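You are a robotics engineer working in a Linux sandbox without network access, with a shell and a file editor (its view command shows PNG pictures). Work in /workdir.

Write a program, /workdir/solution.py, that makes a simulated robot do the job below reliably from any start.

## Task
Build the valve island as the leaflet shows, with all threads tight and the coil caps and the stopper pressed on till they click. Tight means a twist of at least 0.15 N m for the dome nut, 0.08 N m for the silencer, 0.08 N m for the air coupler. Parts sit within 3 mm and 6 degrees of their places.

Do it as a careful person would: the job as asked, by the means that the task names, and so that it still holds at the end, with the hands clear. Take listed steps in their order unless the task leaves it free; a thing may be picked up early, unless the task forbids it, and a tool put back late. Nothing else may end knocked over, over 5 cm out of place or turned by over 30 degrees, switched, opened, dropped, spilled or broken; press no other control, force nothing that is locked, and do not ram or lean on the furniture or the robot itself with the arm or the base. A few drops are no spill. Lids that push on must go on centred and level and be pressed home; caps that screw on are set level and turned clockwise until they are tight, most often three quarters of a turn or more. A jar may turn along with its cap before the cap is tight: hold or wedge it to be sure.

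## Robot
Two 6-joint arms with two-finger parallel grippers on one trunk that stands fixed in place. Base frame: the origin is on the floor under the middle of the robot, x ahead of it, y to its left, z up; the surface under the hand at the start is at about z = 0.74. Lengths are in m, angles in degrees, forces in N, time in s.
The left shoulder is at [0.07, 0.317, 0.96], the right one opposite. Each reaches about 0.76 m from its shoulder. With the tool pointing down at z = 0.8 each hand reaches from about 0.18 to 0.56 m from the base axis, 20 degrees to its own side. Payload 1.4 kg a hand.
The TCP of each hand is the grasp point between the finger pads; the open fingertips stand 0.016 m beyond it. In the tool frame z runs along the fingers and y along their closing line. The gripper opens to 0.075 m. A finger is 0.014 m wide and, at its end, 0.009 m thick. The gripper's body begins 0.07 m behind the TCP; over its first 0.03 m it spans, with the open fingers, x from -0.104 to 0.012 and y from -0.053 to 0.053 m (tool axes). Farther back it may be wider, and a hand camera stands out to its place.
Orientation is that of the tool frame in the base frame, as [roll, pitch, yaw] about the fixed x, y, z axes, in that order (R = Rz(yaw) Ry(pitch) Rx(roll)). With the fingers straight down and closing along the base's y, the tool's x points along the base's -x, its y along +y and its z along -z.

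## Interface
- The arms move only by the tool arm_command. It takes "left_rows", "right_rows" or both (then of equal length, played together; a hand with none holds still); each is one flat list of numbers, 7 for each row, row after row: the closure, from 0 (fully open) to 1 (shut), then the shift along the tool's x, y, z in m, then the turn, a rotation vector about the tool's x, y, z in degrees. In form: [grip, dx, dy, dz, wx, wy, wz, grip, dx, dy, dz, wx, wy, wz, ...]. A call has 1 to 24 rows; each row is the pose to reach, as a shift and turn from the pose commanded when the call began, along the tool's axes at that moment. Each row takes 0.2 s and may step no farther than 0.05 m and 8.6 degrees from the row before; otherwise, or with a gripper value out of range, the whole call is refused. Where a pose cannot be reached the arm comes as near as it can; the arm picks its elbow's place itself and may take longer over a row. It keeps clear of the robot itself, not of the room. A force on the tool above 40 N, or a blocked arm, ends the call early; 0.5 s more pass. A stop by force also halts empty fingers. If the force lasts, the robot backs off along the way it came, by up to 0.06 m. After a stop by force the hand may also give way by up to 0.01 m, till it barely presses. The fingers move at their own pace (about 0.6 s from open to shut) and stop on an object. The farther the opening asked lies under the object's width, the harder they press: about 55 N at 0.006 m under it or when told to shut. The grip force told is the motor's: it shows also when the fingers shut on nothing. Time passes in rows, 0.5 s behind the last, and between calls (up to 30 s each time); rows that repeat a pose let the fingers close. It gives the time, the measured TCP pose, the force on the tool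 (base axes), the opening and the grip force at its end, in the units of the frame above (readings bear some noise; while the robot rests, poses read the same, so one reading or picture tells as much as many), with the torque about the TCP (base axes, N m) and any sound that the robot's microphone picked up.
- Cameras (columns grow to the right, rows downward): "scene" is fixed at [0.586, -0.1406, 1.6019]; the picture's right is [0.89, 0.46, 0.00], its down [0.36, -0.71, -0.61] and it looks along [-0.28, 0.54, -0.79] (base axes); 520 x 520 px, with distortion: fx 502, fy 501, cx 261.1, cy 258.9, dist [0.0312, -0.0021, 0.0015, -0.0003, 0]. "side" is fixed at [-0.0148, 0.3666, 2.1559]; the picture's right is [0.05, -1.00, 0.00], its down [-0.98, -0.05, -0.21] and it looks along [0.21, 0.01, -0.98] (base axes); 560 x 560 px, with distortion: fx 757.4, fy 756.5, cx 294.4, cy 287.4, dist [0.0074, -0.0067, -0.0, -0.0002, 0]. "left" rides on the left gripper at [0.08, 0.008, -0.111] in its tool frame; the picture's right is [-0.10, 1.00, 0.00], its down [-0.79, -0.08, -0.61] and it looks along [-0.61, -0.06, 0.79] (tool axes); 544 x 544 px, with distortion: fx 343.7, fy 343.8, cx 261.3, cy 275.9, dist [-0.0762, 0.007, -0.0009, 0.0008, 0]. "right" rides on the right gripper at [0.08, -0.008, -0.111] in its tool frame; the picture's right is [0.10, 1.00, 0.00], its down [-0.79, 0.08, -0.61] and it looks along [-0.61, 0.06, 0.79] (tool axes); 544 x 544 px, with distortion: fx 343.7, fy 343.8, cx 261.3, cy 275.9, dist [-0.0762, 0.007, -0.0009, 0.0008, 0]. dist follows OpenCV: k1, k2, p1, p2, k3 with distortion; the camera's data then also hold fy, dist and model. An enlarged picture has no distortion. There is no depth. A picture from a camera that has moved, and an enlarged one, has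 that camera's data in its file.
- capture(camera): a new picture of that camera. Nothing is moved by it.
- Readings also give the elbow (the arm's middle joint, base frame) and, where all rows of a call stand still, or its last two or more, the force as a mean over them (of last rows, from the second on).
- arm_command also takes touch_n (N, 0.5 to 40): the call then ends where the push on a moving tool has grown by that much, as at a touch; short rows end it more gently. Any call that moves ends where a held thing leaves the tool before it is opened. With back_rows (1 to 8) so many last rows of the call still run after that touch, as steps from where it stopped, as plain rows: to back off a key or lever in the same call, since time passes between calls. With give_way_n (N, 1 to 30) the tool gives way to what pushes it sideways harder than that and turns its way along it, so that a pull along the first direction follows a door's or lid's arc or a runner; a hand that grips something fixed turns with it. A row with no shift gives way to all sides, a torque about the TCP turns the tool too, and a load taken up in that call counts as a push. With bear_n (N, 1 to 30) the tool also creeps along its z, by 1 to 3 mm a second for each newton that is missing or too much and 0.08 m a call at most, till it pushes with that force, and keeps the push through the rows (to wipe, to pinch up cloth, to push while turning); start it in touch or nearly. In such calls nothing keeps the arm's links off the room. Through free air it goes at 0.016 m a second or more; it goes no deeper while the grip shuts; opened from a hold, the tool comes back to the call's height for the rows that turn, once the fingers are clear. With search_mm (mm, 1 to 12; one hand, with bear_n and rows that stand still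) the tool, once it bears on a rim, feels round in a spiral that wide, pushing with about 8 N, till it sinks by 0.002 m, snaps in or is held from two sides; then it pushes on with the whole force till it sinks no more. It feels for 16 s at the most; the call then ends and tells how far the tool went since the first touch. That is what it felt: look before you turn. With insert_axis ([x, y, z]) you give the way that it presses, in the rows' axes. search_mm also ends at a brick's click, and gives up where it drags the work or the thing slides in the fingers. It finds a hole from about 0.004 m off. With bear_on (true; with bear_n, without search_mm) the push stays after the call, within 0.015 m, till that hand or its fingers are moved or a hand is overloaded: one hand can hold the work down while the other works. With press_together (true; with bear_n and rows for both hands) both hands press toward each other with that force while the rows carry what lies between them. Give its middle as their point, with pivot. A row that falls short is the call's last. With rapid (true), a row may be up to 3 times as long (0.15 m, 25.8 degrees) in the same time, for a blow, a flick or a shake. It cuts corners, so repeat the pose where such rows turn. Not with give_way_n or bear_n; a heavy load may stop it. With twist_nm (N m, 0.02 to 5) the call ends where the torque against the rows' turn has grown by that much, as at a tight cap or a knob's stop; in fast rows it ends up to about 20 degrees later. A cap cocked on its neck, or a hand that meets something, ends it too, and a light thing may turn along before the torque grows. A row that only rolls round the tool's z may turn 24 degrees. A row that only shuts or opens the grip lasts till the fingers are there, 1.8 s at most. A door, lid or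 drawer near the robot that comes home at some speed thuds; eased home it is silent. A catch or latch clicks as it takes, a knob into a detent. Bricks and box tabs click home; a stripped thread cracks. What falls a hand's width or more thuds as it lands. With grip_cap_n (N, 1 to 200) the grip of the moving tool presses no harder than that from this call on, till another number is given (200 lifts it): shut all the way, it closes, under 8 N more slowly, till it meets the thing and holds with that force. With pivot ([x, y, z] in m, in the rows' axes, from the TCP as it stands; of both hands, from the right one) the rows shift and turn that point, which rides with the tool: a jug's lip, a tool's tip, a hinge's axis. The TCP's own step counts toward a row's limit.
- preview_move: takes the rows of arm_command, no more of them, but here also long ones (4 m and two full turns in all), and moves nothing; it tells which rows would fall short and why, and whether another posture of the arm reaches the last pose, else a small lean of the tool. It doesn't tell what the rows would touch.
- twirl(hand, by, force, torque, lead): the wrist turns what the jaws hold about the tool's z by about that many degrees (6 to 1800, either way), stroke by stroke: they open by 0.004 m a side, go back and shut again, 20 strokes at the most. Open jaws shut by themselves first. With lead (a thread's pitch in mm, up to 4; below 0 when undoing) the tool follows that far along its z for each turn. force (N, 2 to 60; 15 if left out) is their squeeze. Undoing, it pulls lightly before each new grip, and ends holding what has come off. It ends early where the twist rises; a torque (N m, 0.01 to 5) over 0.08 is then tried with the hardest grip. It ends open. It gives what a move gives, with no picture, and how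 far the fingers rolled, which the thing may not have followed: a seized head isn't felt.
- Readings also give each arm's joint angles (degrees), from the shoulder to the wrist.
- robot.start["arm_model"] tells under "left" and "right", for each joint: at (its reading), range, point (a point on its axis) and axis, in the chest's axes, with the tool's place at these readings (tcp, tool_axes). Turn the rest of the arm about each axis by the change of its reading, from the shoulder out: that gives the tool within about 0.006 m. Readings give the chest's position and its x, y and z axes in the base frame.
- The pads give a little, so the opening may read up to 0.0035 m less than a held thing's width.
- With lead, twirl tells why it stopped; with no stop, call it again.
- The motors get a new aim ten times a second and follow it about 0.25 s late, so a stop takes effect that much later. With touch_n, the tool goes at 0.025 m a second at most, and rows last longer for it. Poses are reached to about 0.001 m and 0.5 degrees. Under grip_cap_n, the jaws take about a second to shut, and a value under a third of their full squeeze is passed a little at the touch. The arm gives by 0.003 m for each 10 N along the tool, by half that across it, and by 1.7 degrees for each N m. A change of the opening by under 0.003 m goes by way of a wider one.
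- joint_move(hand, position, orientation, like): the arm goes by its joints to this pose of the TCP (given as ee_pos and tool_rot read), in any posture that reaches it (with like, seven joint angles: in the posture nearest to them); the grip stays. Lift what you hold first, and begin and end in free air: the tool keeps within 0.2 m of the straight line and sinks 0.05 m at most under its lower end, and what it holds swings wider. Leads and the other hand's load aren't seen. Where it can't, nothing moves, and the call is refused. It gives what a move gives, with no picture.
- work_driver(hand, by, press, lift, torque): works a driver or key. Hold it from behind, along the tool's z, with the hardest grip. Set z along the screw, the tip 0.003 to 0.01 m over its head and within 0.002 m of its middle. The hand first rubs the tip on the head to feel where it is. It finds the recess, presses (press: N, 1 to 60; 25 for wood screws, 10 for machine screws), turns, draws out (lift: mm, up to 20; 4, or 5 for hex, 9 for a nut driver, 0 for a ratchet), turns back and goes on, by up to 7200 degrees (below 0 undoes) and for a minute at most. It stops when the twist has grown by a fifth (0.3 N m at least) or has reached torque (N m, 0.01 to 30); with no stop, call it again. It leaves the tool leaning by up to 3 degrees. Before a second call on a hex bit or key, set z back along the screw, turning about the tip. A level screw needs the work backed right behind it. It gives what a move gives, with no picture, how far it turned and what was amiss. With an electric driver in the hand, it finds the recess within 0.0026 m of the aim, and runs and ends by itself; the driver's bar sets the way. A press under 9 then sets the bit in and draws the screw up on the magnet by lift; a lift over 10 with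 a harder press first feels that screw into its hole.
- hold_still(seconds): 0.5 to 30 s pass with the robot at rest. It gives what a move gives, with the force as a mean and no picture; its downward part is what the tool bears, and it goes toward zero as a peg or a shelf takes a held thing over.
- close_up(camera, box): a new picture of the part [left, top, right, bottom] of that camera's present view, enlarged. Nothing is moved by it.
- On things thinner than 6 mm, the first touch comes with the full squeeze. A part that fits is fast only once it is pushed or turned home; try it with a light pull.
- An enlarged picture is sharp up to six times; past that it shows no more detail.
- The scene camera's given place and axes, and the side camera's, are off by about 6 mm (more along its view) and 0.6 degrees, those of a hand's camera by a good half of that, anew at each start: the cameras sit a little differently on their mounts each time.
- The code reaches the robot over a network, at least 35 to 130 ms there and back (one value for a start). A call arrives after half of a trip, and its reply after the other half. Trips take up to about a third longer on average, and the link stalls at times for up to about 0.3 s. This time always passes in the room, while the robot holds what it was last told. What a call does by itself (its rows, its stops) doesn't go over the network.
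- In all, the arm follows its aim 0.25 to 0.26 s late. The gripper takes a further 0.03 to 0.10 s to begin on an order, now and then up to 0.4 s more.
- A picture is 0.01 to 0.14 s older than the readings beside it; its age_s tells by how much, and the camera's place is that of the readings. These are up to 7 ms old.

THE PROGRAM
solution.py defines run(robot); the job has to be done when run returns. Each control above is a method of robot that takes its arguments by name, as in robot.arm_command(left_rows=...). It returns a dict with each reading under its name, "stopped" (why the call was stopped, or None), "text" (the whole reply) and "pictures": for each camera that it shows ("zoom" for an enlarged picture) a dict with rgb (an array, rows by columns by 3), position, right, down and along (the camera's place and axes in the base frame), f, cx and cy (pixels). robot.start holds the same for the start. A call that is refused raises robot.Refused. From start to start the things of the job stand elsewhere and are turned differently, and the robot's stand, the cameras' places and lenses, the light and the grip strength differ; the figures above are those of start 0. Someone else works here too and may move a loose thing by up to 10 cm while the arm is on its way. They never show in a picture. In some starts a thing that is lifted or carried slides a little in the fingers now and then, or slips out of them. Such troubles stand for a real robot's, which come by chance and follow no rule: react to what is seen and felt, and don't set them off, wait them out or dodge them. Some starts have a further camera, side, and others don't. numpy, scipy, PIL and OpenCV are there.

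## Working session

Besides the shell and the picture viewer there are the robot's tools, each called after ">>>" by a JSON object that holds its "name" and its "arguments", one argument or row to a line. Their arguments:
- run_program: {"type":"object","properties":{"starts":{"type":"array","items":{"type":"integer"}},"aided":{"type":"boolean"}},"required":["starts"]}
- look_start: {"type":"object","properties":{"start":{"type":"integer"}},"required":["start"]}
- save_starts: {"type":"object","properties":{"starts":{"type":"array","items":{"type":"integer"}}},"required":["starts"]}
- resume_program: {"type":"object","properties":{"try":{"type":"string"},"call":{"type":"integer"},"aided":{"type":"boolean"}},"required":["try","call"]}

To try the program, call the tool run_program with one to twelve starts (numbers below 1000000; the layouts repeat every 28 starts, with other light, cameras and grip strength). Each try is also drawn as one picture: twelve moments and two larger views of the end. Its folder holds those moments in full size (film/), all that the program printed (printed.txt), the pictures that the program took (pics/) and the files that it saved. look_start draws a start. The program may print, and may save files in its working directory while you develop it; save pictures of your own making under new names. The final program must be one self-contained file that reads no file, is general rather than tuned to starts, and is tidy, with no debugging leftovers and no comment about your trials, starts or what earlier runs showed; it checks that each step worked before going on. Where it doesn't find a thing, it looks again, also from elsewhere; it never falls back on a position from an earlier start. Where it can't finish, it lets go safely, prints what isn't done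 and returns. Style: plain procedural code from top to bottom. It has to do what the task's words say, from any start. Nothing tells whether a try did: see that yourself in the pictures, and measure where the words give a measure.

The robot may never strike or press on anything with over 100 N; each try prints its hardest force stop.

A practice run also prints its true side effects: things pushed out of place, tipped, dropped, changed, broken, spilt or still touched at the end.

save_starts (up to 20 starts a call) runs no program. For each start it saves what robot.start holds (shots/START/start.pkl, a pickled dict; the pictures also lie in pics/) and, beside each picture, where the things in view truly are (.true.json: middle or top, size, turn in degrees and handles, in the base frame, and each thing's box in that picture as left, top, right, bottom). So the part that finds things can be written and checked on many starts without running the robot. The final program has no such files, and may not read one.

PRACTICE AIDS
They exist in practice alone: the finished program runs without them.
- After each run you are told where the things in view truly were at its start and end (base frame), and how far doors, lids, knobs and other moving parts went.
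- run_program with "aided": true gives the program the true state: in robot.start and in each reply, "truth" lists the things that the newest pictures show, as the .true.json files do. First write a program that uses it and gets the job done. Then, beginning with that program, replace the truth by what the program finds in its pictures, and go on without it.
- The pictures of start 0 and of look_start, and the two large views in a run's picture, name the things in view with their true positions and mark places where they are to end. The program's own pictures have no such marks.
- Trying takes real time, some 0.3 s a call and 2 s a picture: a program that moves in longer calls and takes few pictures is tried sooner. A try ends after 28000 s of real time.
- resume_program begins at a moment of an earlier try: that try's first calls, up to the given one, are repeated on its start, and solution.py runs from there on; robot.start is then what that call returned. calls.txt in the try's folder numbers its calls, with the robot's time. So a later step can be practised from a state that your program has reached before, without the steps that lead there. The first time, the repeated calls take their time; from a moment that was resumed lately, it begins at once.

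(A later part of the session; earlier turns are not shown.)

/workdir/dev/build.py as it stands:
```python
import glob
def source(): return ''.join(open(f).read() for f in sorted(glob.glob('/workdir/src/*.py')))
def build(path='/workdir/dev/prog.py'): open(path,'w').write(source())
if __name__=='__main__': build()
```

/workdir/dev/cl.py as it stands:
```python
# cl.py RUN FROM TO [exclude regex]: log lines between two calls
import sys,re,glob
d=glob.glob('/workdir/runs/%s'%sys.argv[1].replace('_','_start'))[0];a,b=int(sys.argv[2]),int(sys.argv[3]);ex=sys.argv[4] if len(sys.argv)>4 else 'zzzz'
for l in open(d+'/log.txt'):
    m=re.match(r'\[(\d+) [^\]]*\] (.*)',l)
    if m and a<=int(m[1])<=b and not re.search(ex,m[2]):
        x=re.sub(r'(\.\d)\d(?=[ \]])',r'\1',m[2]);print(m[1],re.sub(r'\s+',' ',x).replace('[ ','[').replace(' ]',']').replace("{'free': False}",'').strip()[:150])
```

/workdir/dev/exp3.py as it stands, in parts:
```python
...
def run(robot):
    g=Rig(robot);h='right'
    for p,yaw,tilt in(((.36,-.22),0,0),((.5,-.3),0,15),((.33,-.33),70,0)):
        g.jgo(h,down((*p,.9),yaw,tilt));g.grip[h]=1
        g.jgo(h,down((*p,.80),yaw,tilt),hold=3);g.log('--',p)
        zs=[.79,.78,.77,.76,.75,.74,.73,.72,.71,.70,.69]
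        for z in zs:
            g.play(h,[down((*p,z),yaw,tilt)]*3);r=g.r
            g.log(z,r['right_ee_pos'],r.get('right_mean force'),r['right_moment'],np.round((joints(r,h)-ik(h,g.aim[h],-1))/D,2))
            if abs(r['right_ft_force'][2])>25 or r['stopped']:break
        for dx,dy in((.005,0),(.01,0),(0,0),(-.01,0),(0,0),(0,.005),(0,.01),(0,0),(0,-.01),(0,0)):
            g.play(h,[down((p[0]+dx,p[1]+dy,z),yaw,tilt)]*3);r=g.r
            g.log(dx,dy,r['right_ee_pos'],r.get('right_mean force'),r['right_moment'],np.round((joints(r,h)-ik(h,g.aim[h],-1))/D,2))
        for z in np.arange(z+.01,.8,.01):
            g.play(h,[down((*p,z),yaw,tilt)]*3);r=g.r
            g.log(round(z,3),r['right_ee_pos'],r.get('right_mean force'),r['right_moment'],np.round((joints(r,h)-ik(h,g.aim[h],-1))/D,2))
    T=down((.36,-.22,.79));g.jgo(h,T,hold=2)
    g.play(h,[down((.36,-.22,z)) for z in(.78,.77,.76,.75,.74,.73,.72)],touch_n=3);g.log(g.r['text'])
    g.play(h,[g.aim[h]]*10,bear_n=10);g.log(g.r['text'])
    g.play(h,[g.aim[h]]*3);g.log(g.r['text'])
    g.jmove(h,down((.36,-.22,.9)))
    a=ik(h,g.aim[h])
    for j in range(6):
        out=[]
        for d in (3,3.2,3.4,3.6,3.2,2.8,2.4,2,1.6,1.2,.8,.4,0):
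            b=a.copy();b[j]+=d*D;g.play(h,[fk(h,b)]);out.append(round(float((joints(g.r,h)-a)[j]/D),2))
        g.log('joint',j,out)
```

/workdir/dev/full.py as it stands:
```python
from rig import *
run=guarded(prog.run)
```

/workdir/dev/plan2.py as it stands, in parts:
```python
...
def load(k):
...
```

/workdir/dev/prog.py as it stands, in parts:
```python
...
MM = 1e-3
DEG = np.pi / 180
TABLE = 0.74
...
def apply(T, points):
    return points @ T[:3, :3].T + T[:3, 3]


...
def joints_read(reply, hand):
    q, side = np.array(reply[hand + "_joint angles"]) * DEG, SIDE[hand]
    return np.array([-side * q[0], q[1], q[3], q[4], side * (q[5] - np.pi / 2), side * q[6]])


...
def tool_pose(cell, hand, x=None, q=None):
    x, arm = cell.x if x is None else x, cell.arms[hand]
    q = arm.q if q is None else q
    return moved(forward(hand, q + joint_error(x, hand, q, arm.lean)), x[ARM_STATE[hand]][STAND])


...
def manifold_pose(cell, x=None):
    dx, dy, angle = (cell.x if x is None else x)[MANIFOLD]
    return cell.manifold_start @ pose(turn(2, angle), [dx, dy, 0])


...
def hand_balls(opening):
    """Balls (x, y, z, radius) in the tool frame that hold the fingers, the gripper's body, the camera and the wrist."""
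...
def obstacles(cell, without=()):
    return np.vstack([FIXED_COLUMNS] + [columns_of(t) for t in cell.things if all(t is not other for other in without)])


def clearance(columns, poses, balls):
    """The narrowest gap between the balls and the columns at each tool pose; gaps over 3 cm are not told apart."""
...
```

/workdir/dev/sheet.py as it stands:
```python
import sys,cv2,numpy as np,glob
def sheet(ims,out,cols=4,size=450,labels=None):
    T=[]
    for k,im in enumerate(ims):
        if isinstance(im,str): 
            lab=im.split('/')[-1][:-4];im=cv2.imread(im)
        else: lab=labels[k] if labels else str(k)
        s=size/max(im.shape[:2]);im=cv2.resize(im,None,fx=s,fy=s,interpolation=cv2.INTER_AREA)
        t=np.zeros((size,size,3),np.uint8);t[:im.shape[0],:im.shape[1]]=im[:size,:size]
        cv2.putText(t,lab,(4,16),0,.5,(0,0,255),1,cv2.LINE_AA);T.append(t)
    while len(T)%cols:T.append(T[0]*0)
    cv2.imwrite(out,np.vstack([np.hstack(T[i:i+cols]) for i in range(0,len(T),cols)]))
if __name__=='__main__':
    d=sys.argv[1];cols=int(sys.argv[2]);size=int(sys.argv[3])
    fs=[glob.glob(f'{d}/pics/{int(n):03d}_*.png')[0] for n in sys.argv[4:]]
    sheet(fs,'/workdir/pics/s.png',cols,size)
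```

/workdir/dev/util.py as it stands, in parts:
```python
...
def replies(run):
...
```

View /workdir/dev/v.png

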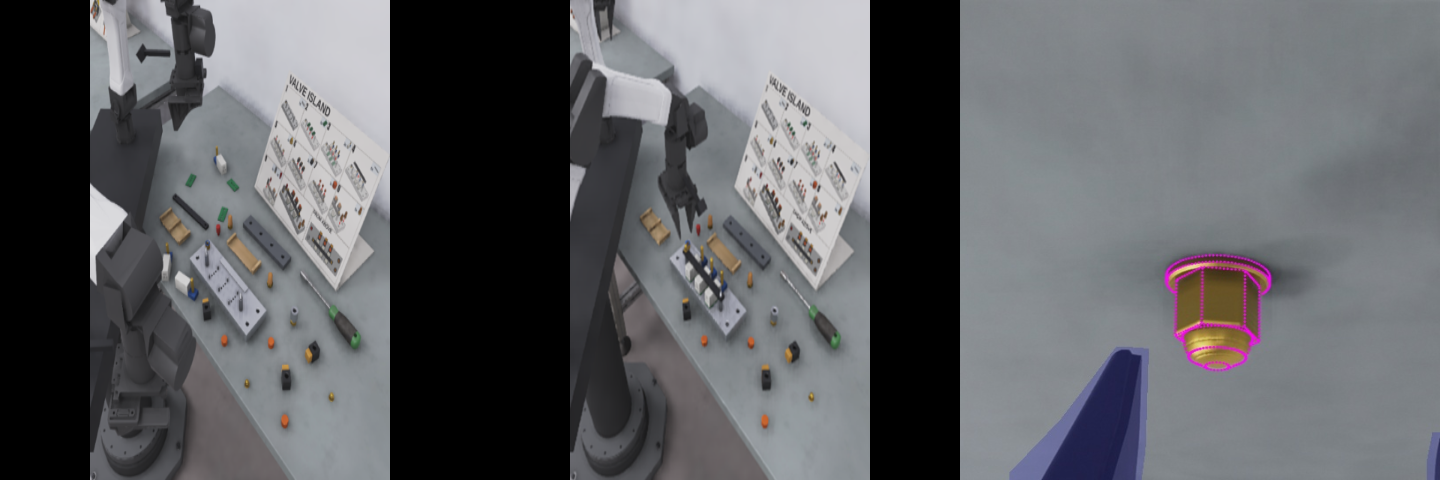

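```bash
cd /workdir; cat > dev/t.py <<'E'
from util import *
run='029_start39';R=replies(run)
for n in (386,401,414,502,504,521):
    r=R[n];f=f'/workdir/runs/{run}/mishap{n}.pkl'
    print(n,r['right_ee_pos'],r['right_tool_rot'],'F',r['right_ft_force'],'M',r['right_moment'],'q',joints_read(r,'right')/DEG)
    if os.path.exists(f):
        cell=pickle.load(open(f,'rb'));T=tool_pose(cell,'right');b=hand_balls(.034);p=apply(T,b[:,:3]);k=(p[:,2]-b[:,3]).argmin()
        print('   true tcp',T[:3,3]/MM-[0,0,740],'z axis',T[:3,2],'x axis',T[:3,0],'lowest',b[k]/MM,(p[k,2]-b[k,3]-TABLE)/MM,'clear',clearance(obstacles(cell),T[None],b)/MM)
for run,t in (('31',(.408,-.215,-87)),('35',(.356,.414,-87)),('39',(.451,-.077,-46)),('43',(.34,.327,-77)),('44',(.355,.35,-90)),('52',(.361,.357,-89))):
    cell=pickle.load(open(f'/workdir/runs/029_start{run}/ck00.pkl','rb'))['cell'];M=manifold_pose(cell);S=cell.manifold_start
    print(run,'filter-true',(M[:2,3]-t[:2])/MM,round(np.arctan2(M[1,0],M[0,0])/DEG-t[2],1),'scene-true',(S[:2,3]-t[:2])/MM,round(np.arctan2(S[1,0],S[0,0])/DEG-t[2],1))
E
OMP_NUM_THREADS=1 python dev/t.py; grep -A14 "^386 " runs/029_start39/texts.txt | head -3 | cut -c1-400;  python dev/cl.py 029_39 0 52 'drive' | cut -c1-100 | head -15
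```

```text
386 [ 0.74 -0.3   0.89] [ 170.6   51.9 -175.6] F [-1.3  0.3  4.4] M [-0.12  0.09 -0.01] q [-4.  71.1 27.4 30.9 16.   5.4]
   true tcp [ 713.51 -335.54  118.47] z axis [ 0.68  0.19 -0.71] x axis [-0.71 -0.07 -0.7 ] lowest [  7. -22.  16.   0.] 100.41775411325904 clear [30.]
401 [ 0.69 -0.3   0.79] [165.5  36.9 174.8] F [ 4.4 -0.1 -1.6] M [ 0.    0.04 -0.02] q [-3.7 72.4 38.2 32.1 13.7 -1.2]
   true tcp [ 663.01 -328.21   33.85] z axis [ 0.5   0.17 -0.85] x axis [-0.87  0.05 -0.5 ] lowest [  7. -22.  16.   0.] 12.927428793010453 clear [27.49]
414 [ 0.7  -0.44  0.89] [167.5  45.5 129.6] F [-6.1  1.  -1.7] M [ 0.02 -0.03  0.  ] q [-10.   70.8  24.3  40.5 -16.6 -28.3]
   true tcp [ 670.4  -465.83  121.78] z axis [ 0.49 -0.41 -0.77] x axis [-0.56  0.53 -0.64] lowest [  7. -22.  16.   0.] 104.31029248588297 clear [30.]
502 [ 0.73 -0.31  0.8 ] [171.7  49.  141.4] F [-4.8  0.2  4.6] M [0.05 0.07 0.04] q [  3.3  75.   35.5  24.3 -23.  -28.5]
   true tcp [ 699.17 -339.87   41.51] z axis [ 0.56 -0.39 -0.73] x axis [-0.62  0.38 -0.69] lowest [ 7. 22. 16.  0.] 24.329897390961918 clear [15.88]
504 [ 0.69 -0.34  0.79] [-179.7   41.6  145.9] F [ 4.6 -0.5 -1.7] M [-0.03  0.   -0.03] q [  0.9  72.6  38.9  32.6 -22.6 -27.6]
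521 [ 0.71 -0.36  0.79] [-150.6   -4.2  -71.5] F [-2.2  0.6  2.8] M [ 0.02  0.15 -0.02] q [ -3.1  72.3  40.7  38.1   6.9 110.9]
   true tcp [ 683.07 -381.79   32.16] z axis [ 0.37  0.07 -0.93] x axis [ 0.33 -0.94  0.06] lowest [-7. 22. 16.  0.] 8.767066090479613 clear [15.72]
31 filter-true [5.84 6.32] 0.8 scene-true [-2.82  1.12] -0.5
35 filter-true [ 4.84 -6.95] -1.0 scene-true [ 14.17 -10.37] 1.1
39 filter-true [-16.48 -15.25] -2.7 scene-true [ 3.81 -6.77] -0.1
43 filter-true [-12.74   9.18] 2.6 scene-true [-1.41 13.38] 0.3
44 filter-true [-11.69   6.41] 1.3 scene-true [-17.99   6.19] 0.4
52 filter-true [-17.94   9.79] 1.8 scene-true [-17.48  17.57] 0.2
386 arm_command {'right_rows': 22} 
 clock: 698.6
left_ee_pos: [0.0365, 0.5373, 1.0127]
14 measure 1 fingers OK q 0.5 sup 83 strain 1.5 moved [-2.9 -0.0 0.8] [-0.0 0.0 -0.0]
15 measure 2 work OK q 0.7 sup 444 strain 1.9 moved [-10.1 -6.4 1.9] [-2.4 0.4 1.2]
17 measure 3 fingers OK q 0.4 sup 66 strain 0.1 moved [-0.0 0.0 0.0] [0.0 0.1 0.0]
18 measure 4 work OK q 0.6 sup 454 strain 1.4 moved [1.1 2.0 1.1] [-0.3 -0.0 0.0]
20 measure 5 fingers OK q 0.4 sup 68 strain 0.5 moved [-0.1 -0.0 0.1] [-0.0 0.0 -0.0]
21 measure 6 work OK q 0.7 sup 424 strain 3.5 moved [-0.2 -1.8 0.6] [-0.1 0.2 0.0]
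24 measure 7 work OK q 0.7 sup 505 strain 0.6 moved [0.2 0.3 -0.8] [0.1 0.0 0.0]
26 measure 8 work OK q 0.7 sup 569 strain 5.0 moved [-1.5 -0.5 -1.9] [-0.1 -0.3 -0.0]
28 measure 9 work OK q 0.6 sup 559 strain 3.0 moved [0.3 1.3 0.8] [-0.0 -0.1 0.2]
32 measure 10 fingers OK q 0.5 sup 74 strain 2.6 moved [-1.1 -0.7 -3.8] [0.0 -0.0 0.0]
33 measure 11 work FAIL q 0.4 sup 203 strain -1.0 moved [0. 0. 0.] [0. 0. 0.]
35 measure 12 fingers OK q 0.4 sup 59 strain 0.1 moved [-0.0 -0. 0.1] [0.0 0.0 0.0]
36 measure 13 work OK q 0.7 sup 520 strain 13.9 moved [-10.2 38.4 7.7] [6.6 -0.6 -3.5]
38 measure 14 fingers OK q 0.5 sup 86 strain 0.1 moved [-0.0 0.0 -0.0] [0.0 0.1 0.0]
39 measure 15 work OK q 0.7 sup 485 strain 14.1 moved [2.4 -3.4 7.3] [0.4 -0.7 -0.2]
```

```bash
cd /workdir; ls; ls dev src; wc -l src/*.py; cat solution.py; ls runs | tail -12
```

```text
dev
pics
runs
shots
solution.py
src
src_bak1
src_bak2
src_bak3
start0
dev:
__pycache__
base0.py
build.py
cal1.py
cal16.pkl
cal2.py
cal3.py
cal4.py
cl.py
col0.pkl
col1.pkl
col2.pkl
colour0.py
data.py
det.py
det2.py
diag.py
dims.py
dims2.py
e.py
e1.py
e2.py
e3.py
e4.py
e5.py
e6.py
ed.py
eng0.py
exp1.py
exp10.py
exp11.py
exp12.py
exp13.py
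exp2.py
exp3.py
exp4.py
exp5.py
exp6.py
exp7.py
exp8.py
exp9.py
full.py
gmm.py
inv
inv.py
kin0.py
lag1.py
lg.sh
lint.py
mkset.py
plan1.py
plan2.py
prog.py
rig.py
self1.py
set
sh.py
sheet.py
show2.py
sm.py
t.py
train.py
train2.py
truecam.py
tx.py
util.py
v.png

src:
a_geometry.py
b_shapes.py
c_colours.py
d_vision.py
e_calibration.py
f_motion.py
g_finding.py
h_looking.py
i_routes.py
j_grasps.py
k_handling.py
l_mounting.py
n_job.py
   163 src/a_geometry.py
   156 src/b_shapes.py
    42 src/c_colours.py
   354 src/d_vision.py
   155 src/e_calibration.py
   147 src/f_motion.py
   264 src/g_finding.py
   214 src/h_looking.py
   338 src/i_routes.py
   315 src/j_grasps.py
   225 src/k_handling.py
   229 src/l_mounting.py
   153 src/n_job.py
  2755 total
import sys;sys.path.insert(0,'/workdir/dev')
from full import run
028_start11
028_start13
028_start14
028_start15
028_start22
028_start23
029_start31
029_start35
029_start39
029_start43
029_start44
029_start52
```

```bash
cd /workdir; cat src/a_geometry.py src/e_calibration.py src/f_motion.py
```

```text
"""Builds the valve island with two soft arms, guided by the cameras on the hands.

The program calibrates each arm against the manifold, finds the parts by matching
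solid models to its pictures, plans grasps that suit both the pick and the fit,
and checks each part on the manifold before it goes on to the next.
"""
import itertools
import time
from types import SimpleNamespace as Record

import cv2
import numpy as np
from scipy.spatial import ConvexHull
from scipy.spatial.transform import Rotation

MM = 1e-3
DEG = np.pi / 180
TABLE = 0.74
UP = np.array([0.0, 0.0, 1.0])


# ---------------------------------------------------------------- poses

def turn(axis, angle):
    """Rotation about the x (0), y (1) or z (2) axis."""
    c, s = np.cos(angle), np.sin(angle)
    if axis == 0:
        return np.array([[1, 0, 0], [0, c, -s], [0, s, c]])
    if axis == 1:
        return np.array([[c, 0, s], [0, 1, 0], [-s, 0, c]])
    return np.array([[c, -s, 0], [s, c, 0], [0, 0, 1]])


def pose(R=np.eye(3), p=(0, 0, 0)):
    T = np.eye(4)
    T[:3, :3] = R
    T[:3, 3] = p
    return T


def inverse(T):
    return pose(T[:3, :3].T, -T[:3, :3].T @ T[:3, 3])


def apply(T, points):
    return points @ T[:3, :3].T + T[:3, 3]


def shift(x):
    """The pose for a shift and a rotation vector."""
    return pose(cv2.Rodrigues(np.array(x[3:6], float))[0], x[:3])


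def unshift(T):
    return np.concatenate([T[:3, 3], Rotation.from_matrix(T[:3, :3]).as_rotvec()])


def moved(T, step):
    return pose(T[:3, :3], T[:3, 3] + step)


def spun(T, angle, centre=None):
    """T turned about the vertical through centre."""
    centre = T[:3, 3] if centre is None else centre
    R = turn(2, angle)
    return pose(R @ T[:3, :3], centre + R @ (T[:3, 3] - centre))


def norm(v):
    return np.sqrt((np.asarray(v) ** 2).sum(-1))


def slope(function, x, columns=None):
    """Jacobian of a function by finite differences."""
    base = function(x)
    J = np.zeros((len(base), len(x)))
    for k in range(len(x)) if columns is None else columns:
        step = x.copy()
        step[k] += 1e-5
        J[:, k] = (function(step) - base) / 1e-5
    return J


def spread_about(T, centre, doubt):
    """The covariance, in a pose's own frame, of shifts along the base axes and turns about them through centre."""
    own = inverse(T) @ pose(p=centre)
    A = slope(lambda x: unshift(own @ shift(x) @ inverse(own)), np.zeros(6)) * doubt
    return A @ A.T


# ---------------------------------------------------------------- the arms

SIDE = {"left": 1, "right": -1}
LOWEST = np.array([-125, -80, 21, -88, -88, -118]) * DEG
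HIGHEST = np.array([125, 115, 170, 88, 88, 118]) * DEG
STIFFNESS = np.array([80.0, 80, 80, 10, 10, 10])
FINGERS_DOWN = np.diag([-1.0, 1, -1])
UPPER_ARM = 0.264
FOREARM = np.array([0.245, 0, 0.06])
WRIST = 0.0741
WRIST_TO_TCP = np.array([-0.044, 0, -0.1662])
FULL_OPENING = 0.075


def shoulder(hand):
    return np.array([0.06, 0.3 * SIDE[hand], 0.96])


def linkage(hand, q):
    """The TCP's pose, and each joint's axis and a point on it."""
    heading = turn(2, q[0])
    upper = heading @ turn(1, q[1])
    fore = upper @ turn(1, q[2] - np.pi / 2)
    pitch = fore @ turn(1, q[3] - np.pi / 2)
    roll = pitch @ turn(0, q[4]) @ turn(2, q[5])
    p0 = shoulder(hand)
    p1 = p0 + heading[:, 0] * 0.02
    p2 = p1 + upper[:, 2] * UPPER_ARM
    p3 = p2 + fore @ FOREARM
    p4 = p3 - pitch[:, 2] * WRIST
    axes = np.array([UP, heading[:, 1], heading[:, 1], heading[:, 1], pitch[:, 0], roll[:, 2]])
    return pose(roll @ FINGERS_DOWN, p4 + roll @ WRIST_TO_TCP), axes, np.array([p0, p1, p2, p3, p4, p4])


def forward(hand, q):
    return linkage(hand, q)[0]


def jacobian(hand, q):
    T, axes, points = linkage(hand, q)
    return np.vstack([np.cross(axes, T[:3, 3] - points).T, axes.T])


def backward(hand, T):
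    """Joint angles for one TCP pose or for many; the elbow is straight where it is out of reach."""
    R = T[..., :3, :3] @ FINGERS_DOWN
    wrist = T[..., :3, 3] - R @ WRIST_TO_TCP - shoulder(hand)
    heading = np.arctan2(wrist[..., 1], wrist[..., 0])
    c, s = np.cos(heading)[..., None], np.sin(heading)[..., None]
    ahead, across = c * R[..., 0, :] + s * R[..., 1, :], c * R[..., 1, :] - s * R[..., 0, :]
    pitch = np.arctan2(ahead[..., 2], R[..., 2, 2])
    out = np.hypot(wrist[..., 0], wrist[..., 1]) - 0.02 + WRIST * np.sin(pitch)
    up = wrist[..., 2] + WRIST * np.cos(pitch)
    fore = norm(FOREARM)
    bend = np.arccos(np.clip((out ** 2 + up ** 2 - UPPER_ARM ** 2 - fore ** 2) / (2 * UPPER_ARM * fore), -1, 1))
    lift = np.arctan2(out, up) - np.arctan2(fore * np.sin(bend), UPPER_ARM + fore * np.cos(bend))
    elbow = bend + np.arctan2(FOREARM[2], FOREARM[0])
    return np.stack([heading, lift, elbow, pitch + np.pi - lift - elbow,
                     -np.arcsin(np.clip(across[..., 2], -1, 1)), np.arctan2(across[..., 0], across[..., 1])], -1)


def weight_torque(q):
    """Torque of the arm's own weight on each joint, for one posture or for many."""
    lift, fore, pitch = q[..., 1], q[..., 1] + q[..., 2] - np.pi / 2, q[..., 1] + q[..., 2] + q[..., 3] - np.pi
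    wrist = 0.147 * np.cos(pitch) - np.sin(pitch) * (1.02 + 0.55 * np.cos(q[..., 4]))
    elbow = wrist + 20.6 * (FOREARM[0] * np.cos(fore) + FOREARM[2] * np.sin(fore))
    return np.stack([0 * lift, elbow + 8.16 * np.sin(lift), elbow, wrist,
                     -0.55 * np.sin(q[..., 4]) * np.cos(pitch), 0 * lift], -1)


def joints_read(reply, hand):
    q, side = np.array(reply[hand + "_joint angles"]) * DEG, SIDE[hand]
    return np.array([-side * q[0], q[1], q[3], q[4], side * (q[5] - np.pi / 2), side * q[6]])


# ---------------------------------------------------------------- where the arms and the work truly are
#
# One Kalman filter holds the errors of both arms and their cameras, the manifold's place,
# and the pose of the one part being handled (in the base frame, or in the tool's once it is held).

OFFSET, FLEX, SLACK, MOUNT, DRIFT, JITTER = (slice(k, k + 6) for k in range(0, 36, 6))
STAND = slice(36, 39)
ARM_STATE = {"left": slice(0, 39), "right": slice(39, 78)}
MANIFOLD, PART = slice(78, 81), slice(81, 87)
DRIFT_SIZE = np.array([0.08, 0.08, 0.1, 0.15, 0.15, 0.15]) * DEG
JITTER_SIZE = 0.045 * DEG
ARM_DOUBT = np.r_[np.full(6, 2.2 * DEG), np.array([0.01, 0.1, 0.15, 0.6, 0.6, 0.01]) * DEG, np.full(6, 0.05 * DEG),
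                  np.full(3, 2.5 * MM), np.full(3, 0.35 * DEG), DRIFT_SIZE, np.full(6, JITTER_SIZE), np.array([1, 1, 2.5]) * MM]
ARM_USUAL = np.r_[np.zeros(12), np.array([0.1, 0.08, 0.05, 0.05, 0.08, 0.08]) * DEG, np.zeros(21)]


def camera_mount(hand):
    """The camera's nominal pose in the tool frame."""
    side = SIDE[hand]
    R = np.array([[-0.0974 * side, -0.7869, -0.6094], [0.9952, -0.077 * side, -0.0597 * side], [0, -0.6123, 0.7906]])
    u, _, vt = np.linalg.svd(R)
    return pose(u @ vt, [0.0804, 0.0078 * side, -0.1114])


def joint_error(x, hand, q, lean):
    """True joint angles less those read; lean tells which way each joint last turned."""
    own = x[ARM_STATE[hand]]
    return own[OFFSET] + own[FLEX] * weight_torque(q) - own[SLACK] * lean + own[DRIFT] + own[JITTER]


def tool_pose(cell, hand, x=None, q=None):
    x, arm = cell.x if x is None else x, cell.arms[hand]
    q = arm.q if q is None else q
    return moved(forward(hand, q + joint_error(x, hand, q, arm.lean)), x[ARM_STATE[hand]][STAND])


def camera_in_tool(cell, hand, x=None):
    return cell.arms[hand].mount @ shift((cell.x if x is None else x)[ARM_STATE[hand]][MOUNT])


def camera_pose(cell, hand, x=None):
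    return tool_pose(cell, hand, x) @ camera_in_tool(cell, hand, x)


def manifold_pose(cell, x=None):
    dx, dy, angle = (cell.x if x is None else x)[MANIFOLD]
    return cell.manifold_start @ pose(turn(2, angle), [dx, dy, 0])


def part_pose(cell, x=None):
    x = cell.x if x is None else x
    T = cell.part_start @ shift(x[PART])
    return T if cell.holder is None else tool_pose(cell, cell.holder, x) @ T


def joints_for(cell, hand, T, lean=0.0):
    """The joint readings at which the tool truly stands at T (one pose or many)."""
    T = T.copy()
    T[..., :3, 3] -= cell.x[ARM_STATE[hand]][STAND]
    true = backward(hand, T)
    x = cell.x.copy()
    x[ARM_STATE[hand]][JITTER] = 0
    q = true - joint_error(x, hand, true, lean)
    q = true - joint_error(x, hand, q, lean)
    q[..., 2] = np.where(true[..., 2] > 14 * DEG, q[..., 2], 0)
    return q


def restart(cell, where, covariance):
    cell.x[where] = 0
    cell.P[where, :] = cell.P[:, where] = 0
    cell.P[where, where] = covariance


def set_manifold(cell, T, doubt):
    cell.manifold_start = pose(turn(2, np.arctan2(T[1, 0], T[0, 0])), [T[0, 3], T[1, 3], TABLE])
    restart(cell, MANIFOLD, np.diag([doubt, doubt, doubt / 0.15]) ** 2)


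def loosen_manifold(cell, doubt):
    cell.P[MANIFOLD, MANIFOLD] += np.diag([doubt, doubt, doubt / 0.1]) ** 2


def set_part(cell, T, doubt):
    """Starts to follow a part that is not held; doubt is given along and about the base axes."""
    to_own = np.kron(np.eye(2), T[:3, :3].T)
    cell.part_start, cell.holder = T, None
    restart(cell, PART, to_own @ np.diag(doubt) ** 2 @ to_own.T)


def reframe_part(cell, holder):
    """Hands the followed part over to a hand's frame, or back to the base frame."""
    def in_new_frame(x):
        return part_pose(cell, x) if holder is None else inverse(tool_pose(cell, holder, x)) @ part_pose(cell, x)
    start = in_new_frame(cell.x)
    change = np.eye(len(cell.x))
    change[PART] = slope(lambda x: unshift(inverse(start) @ in_new_frame(x)), cell.x)
    cell.P = change @ cell.P @ change.T
    cell.part_start, cell.holder = start, holder
    cell.x[PART] = 0


def loosen_part(cell, frame, doubt):
    """Admits that the part may have moved by about doubt along and about the axes of a frame, given in the base frame."""
    own = inverse(part_pose(cell)) @ frame
    A = slope(lambda x: unshift(own @ shift(x) @ inverse(own)), np.zeros(6)) * doubt
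    cell.P[PART, PART] += A @ A.T


def age_calibration(cell, hand, travel):
    """After a move the errors that belong to one posture fade, and new ones come."""
    first = ARM_STATE[hand].start
    for where, keep, size in ((DRIFT, np.exp(-travel / (50 * DEG)), DRIFT_SIZE), (JITTER, np.exp(-travel / (0.3 * DEG)), np.full(6, JITTER_SIZE))):
        k = np.arange(where.start, where.stop) + first
        cell.x[k] *= keep
        cell.P[k, :] *= keep
        cell.P[:, k] *= keep
        cell.P[k, k] += size ** 2 * (1 - keep ** 2)


def learn(cell, misfit, H, pull=0.0, limit=np.inf):
    """Corrects the filter so that misfit(x) comes near zero, weighted by H, unless that strains it beyond limit."""
    x = cell.x
    for attempt in range(2):
        A = slope(misfit, x)
        gain = np.linalg.inv(np.eye(len(H)) + H @ A @ cell.P @ A.T)
        gap = misfit(x) + A @ (cell.x - x)
        x = cell.x + cell.P @ A.T @ gain @ (pull - H @ gap)
    strain = gap @ gain @ H @ gap
    if strain < limit:
        P = cell.P - cell.P @ A.T @ gain @ H @ A @ cell.P
        cell.x, cell.P = x, (P + P.T) / 2
    return strain


def doubt_of(cell, place):
    """Covariance of a pose that depends on the filter's state, in that pose's own frame."""
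    back = inverse(place(cell.x))
    A = slope(lambda x: unshift(back @ place(x)), cell.x)
    return A @ cell.P @ A.T


def learn_fit(cell, place, fit, limit=np.inf):
    """Takes in an edge fit; place(x) is the pose in the camera's frame that the filter expects."""
    middle = fit.edges.points.mean(0)
    size = np.sqrt((norm(fit.edges.points - middle) ** 2).mean())
    ray = middle - inverse(fit.pose)[:3, 3]
    floor = np.diag(np.r_[np.full(3, 0.1 * MM), np.full(3, 0.15 * MM / size + 0.05 * DEG)]) ** 2
    floor[:3, :3] += np.outer(ray, ray) * (0.1 * MM / size) ** 2
    about = slope(lambda x: unshift(pose(p=middle) @ shift(x) @ pose(p=-middle)), np.zeros(6))
    soften = np.linalg.inv(np.eye(6) + fit.H @ about @ floor @ about.T)
    back = inverse(fit.pose)
    return learn(cell, lambda x: unshift(back @ place(x)), soften @ fit.H, soften @ fit.pull, limit)


# ---------------------------------------------------------------- moving the soft arms
#
# A joint rests off its command by a bias and by its friction. A second filter learns both for each arm,
# with the shifts that the controller adds to its aim, and each row is commanded that much beyond its goal.

LAG_USUAL = np.r_[np.zeros(15), np.array([0.33, 0.6, 0.45, 0.62, 0.62, 0.52]) * DEG, np.array([0.06, 0.05, 0.1]) * DEG]
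LAG_DOUBT = np.r_[np.full(3, 5 * MM), np.full(3, 0.5 * DEG), np.array([0.1, 0.3, 0.3, 0.3, 0.3, 0.3, 0.06, 0.1, 0.5]) * DEG,
                  np.array([0.12, 0.35, 0.25, 0.2, 0.2, 0.2, 0.03, 0.04, 0.1]) * DEG]
AIM_LOST = np.diag(np.r_[np.full(3, 10 * MM), np.full(3, 1.5 * DEG)]) ** 2
AIM_SCATTER = np.diag(np.r_[0.5 * MM, 0.5 * MM, 0.75 * MM, np.full(3, 0.15 * DEG)]) ** 2
PRESLIDING = 0.13 * DEG
WRIST_DELAY = np.array([0, 0, 0, 1, 1, 1]) * 0.4
SETTLING_TIME = 1.15
NO_PUSH = np.zeros(6)


def lag_terms(q, lean):
    """The lag of each joint behind its command is this matrix times the arm's lag parameters."""
    load = np.diag(weight_torque(q))[:, 1:4]
    return np.hstack([np.zeros((6, 6)), np.eye(6), load, -np.diag(lean), -abs(load) * np.reshape(lean, (6, 1))])


def new_arm(hand, start):
    q = joints_read(start, hand)
    return Record(q=q, aim=forward(hand, q), lean=np.zeros(6), run_in=np.zeros(6),
                  opening=FULL_OPENING, width=start[hand + "_gripper_width"],
                  lag=LAG_USUAL.copy(), lag_doubt=np.diag(LAG_DOUBT) ** 2, mount=camera_mount(hand),
                  force=np.zeros(3), moment=np.zeros(3), calibrated=False, load=np.zeros((0, 3)))


def learn_lag(arm, hand, free):
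    """Compares where the joints came to rest with their command, and judges from that which way they lean."""
    command = backward(hand, arm.aim)
    friction = -lag_terms(arm.q, np.ones(6))[:, 15:] @ arm.lag[15:]
    A = lag_terms(arm.q, arm.lean)
    A[:, :6] = np.linalg.pinv(jacobian(hand, command), 0.01)
    gap = arm.q - command - A @ arm.lag
    noise = A[:, :6] @ AIM_SCATTER @ A[:, :6].T + np.diag(0.05 * DEG + friction * np.exp(-arm.run_in / (0.35 * DEG))) ** 2
    if free and gap @ np.linalg.solve(A @ arm.lag_doubt @ A.T + noise, gap) > 20:
        free = (abs(arm.q - command - lag_terms(arm.q, np.zeros(6)) @ arm.lag) > friction + 0.5 * DEG).any()
        arm.lag_doubt[:3, :3] += AIM_LOST[:3, :3] * (1 if free else 0.04)
    if free:
        gain = arm.lag_doubt @ A.T @ np.linalg.inv(A @ arm.lag_doubt @ A.T + noise)
        arm.lag = arm.lag + gain @ gap
        arm.lag_doubt = arm.lag_doubt - gain @ A @ arm.lag_doubt
        arm.aim = pose(shift(arm.lag[:6])[:3, :3] @ arm.aim[:3, :3], arm.aim[:3, 3] + arm.lag[:3])
        arm.lag[:6] = 0
    bias = lag_terms(arm.q, np.zeros(6)) @ arm.lag
    felt = np.clip((backward(hand, arm.aim) + bias - arm.q) / np.maximum(friction, 0.1 * DEG), -1, 1)
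    arm.run_in = arm.run_in * free
    arm.lean = np.where(arm.run_in > 0.6 * DEG, arm.lean, felt)


def take_readings(cell, reply):
    cell.clock = reply["clock"] - time.process_time()
    cell.sounds += reply["text"].partition("heard:")[2].partition("\n")[0]
    for hand, arm in cell.arms.items():
        q = joints_read(reply, hand)
        age_calibration(cell, hand, norm(q - arm.q))
        arm.q, arm.width = q, reply[hand + "_gripper_width"]
        arm.force = np.array(reply.get(hand + "_mean force", reply[hand + "_ft_force"]))
        arm.moment = np.array(reply[hand + "_moment"])


def lose_aim(cell, hand):
    """After a stop, or a move that the robot made by itself, its aim is only known to be near the tool."""
    arm = cell.arms[hand]
    arm.aim, arm.lean, arm.run_in = forward(hand, arm.q), np.zeros(6), np.zeros(6)
    arm.lag_doubt[:6, :6] += AIM_LOST


def row(q, opening=None, push=NO_PUSH):
    """One row of a move: joint readings to reach, the fingers' opening, and a force and torque to exert."""
    return Record(q=q, opening=opening, push=push)


def drive(cell, hand, rows, free=True, **options):
    """Plays rows; free tells that they end touching nothing. Gives whether twist_nm ended them; other stops are mishaps."""
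    arm = cell.arms[hand]
    q, lean, run_in, last, opening = arm.q, arm.lean, arm.run_in, arm.aim, arm.opening
    steps = []
    for r in rows:
        step = r.q - q
        run_in = np.where(step * lean >= 0, run_in, 0) + abs(step)
        q, lean = r.q, np.clip(lean + step / PRESLIDING, -1, 1)
        command = q - lag_terms(q, lean) @ arm.lag + WRIST_DELAY * step * (r is not rows[-1])
        if r.push.any():
            command = command + jacobian(hand, q).T @ r.push / STIFFNESS
        goal = forward(hand, np.clip(command, LOWEST - [0, 0, 6 * DEG, 0, 0, 0], HIGHEST))
        opening = opening if r.opening is None else r.opening
        gap = unshift(inverse(last) @ goal)
        n = int(max(norm(gap[:3]) / 0.049, norm(gap[3:]) / (8.5 * DEG))) + 1
        steps += [(last @ shift(gap * (k + 1) / n), opening) for k in range(n)]
        last = goal
    travel = norm(q - arm.q)
    for first in range(0, len(steps), 24):
        numbers, back, began = [], inverse(arm.aim), cell.clock
        for goal, opening in steps[first:first + 24]:
            x = unshift(back @ goal)
            numbers += [np.clip(1 - opening / FULL_OPENING, 0, 1), *x[:3], *(x[3:] / DEG)]
        reply = cell.robot.arm_command(**{hand + "_rows": [float(x) for x in numbers]}, **options)
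        take_readings(cell, reply)
        way = (goal - arm.aim)[:3, 3]
        carry = np.eye(len(arm.lag))
        carry[:3, 3:6] = np.cross(way, np.eye(3))
        arm.lag_doubt = carry @ arm.lag_doubt @ carry.T
        arm.aim, arm.opening = goal, opening
        if reply["stopped"] or "out of reach" in reply["text"]:
            lose_aim(cell, hand)
            if "twist_nm" in options and reply["stopped"] and "left the tool" not in reply["stopped"]:
                return True
            raise RuntimeError(reply["stopped"] or "a pose was out of reach")
        cell.extra = cell.clock - began - 0.2 * len(numbers) / 7
        if cell.extra > SETTLING_TIME:
            arm.lag_doubt[:3, :3] += np.eye(3) * min(MM + 0.03 * norm(way), 0.01) ** 2
    arm.lean, arm.run_in = lean, run_in
    arm.lag_doubt += np.diag(np.r_[np.full(3, 0.2 * MM), np.zeros(3), np.full(6, 0.08 * DEG * np.sqrt(travel + 0.02)), np.zeros(12)]) ** 2
    learn_lag(arm, hand, free and arm.force[2] < 3)
    return False


def straight(cell, hand, start, end, steps):
    """Joint readings along a straight line between two true tool poses; steps are fractions of the way."""
    turning = unshift(inverse(start) @ end)[3:]
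    poses = np.array([pose(start[:3, :3] @ shift([0, 0, 0, *turning * k])[:3, :3], start[:3, 3] + (end - start)[:3, 3] * k)
                      for k in [0.0, *steps]])
    lean = np.clip(np.diff(joints_for(cell, hand, poses), axis=0) / PRESLIDING, -1, 1)
    return list(joints_for(cell, hand, poses[1:], lean))


def paced(length, first, top, last):
    """Fractions of a way for rows whose steps grow from first up to top and shrink again to last."""
    marks, step = [0.0], first / 2
    while marks[-1] < length:
        step = min(2 * step, top, max(last, (length - marks[-1]) / 2.2))
        marks.append(marks[-1] + step)
    return np.array(marks[1:] or [1.0]) / (marks[-1] or 1.0)


def swing(hand, start, end):
    """Joint readings on the direct way between two postures, one for each row."""
    poses = [forward(hand, start + (end - start) * k / 6) for k in range(7)]
    gaps = np.array([unshift(inverse(a) @ b) for a, b in zip(poses, poses[1:])])
    n = int(6 * max(norm(gaps[:, :3]).max() / 0.045, norm(gaps[:, 3:]).max() / (7.8 * DEG))) + 1
    return [start + (end - start) * (k + 1) / n for k in range(n)]
```

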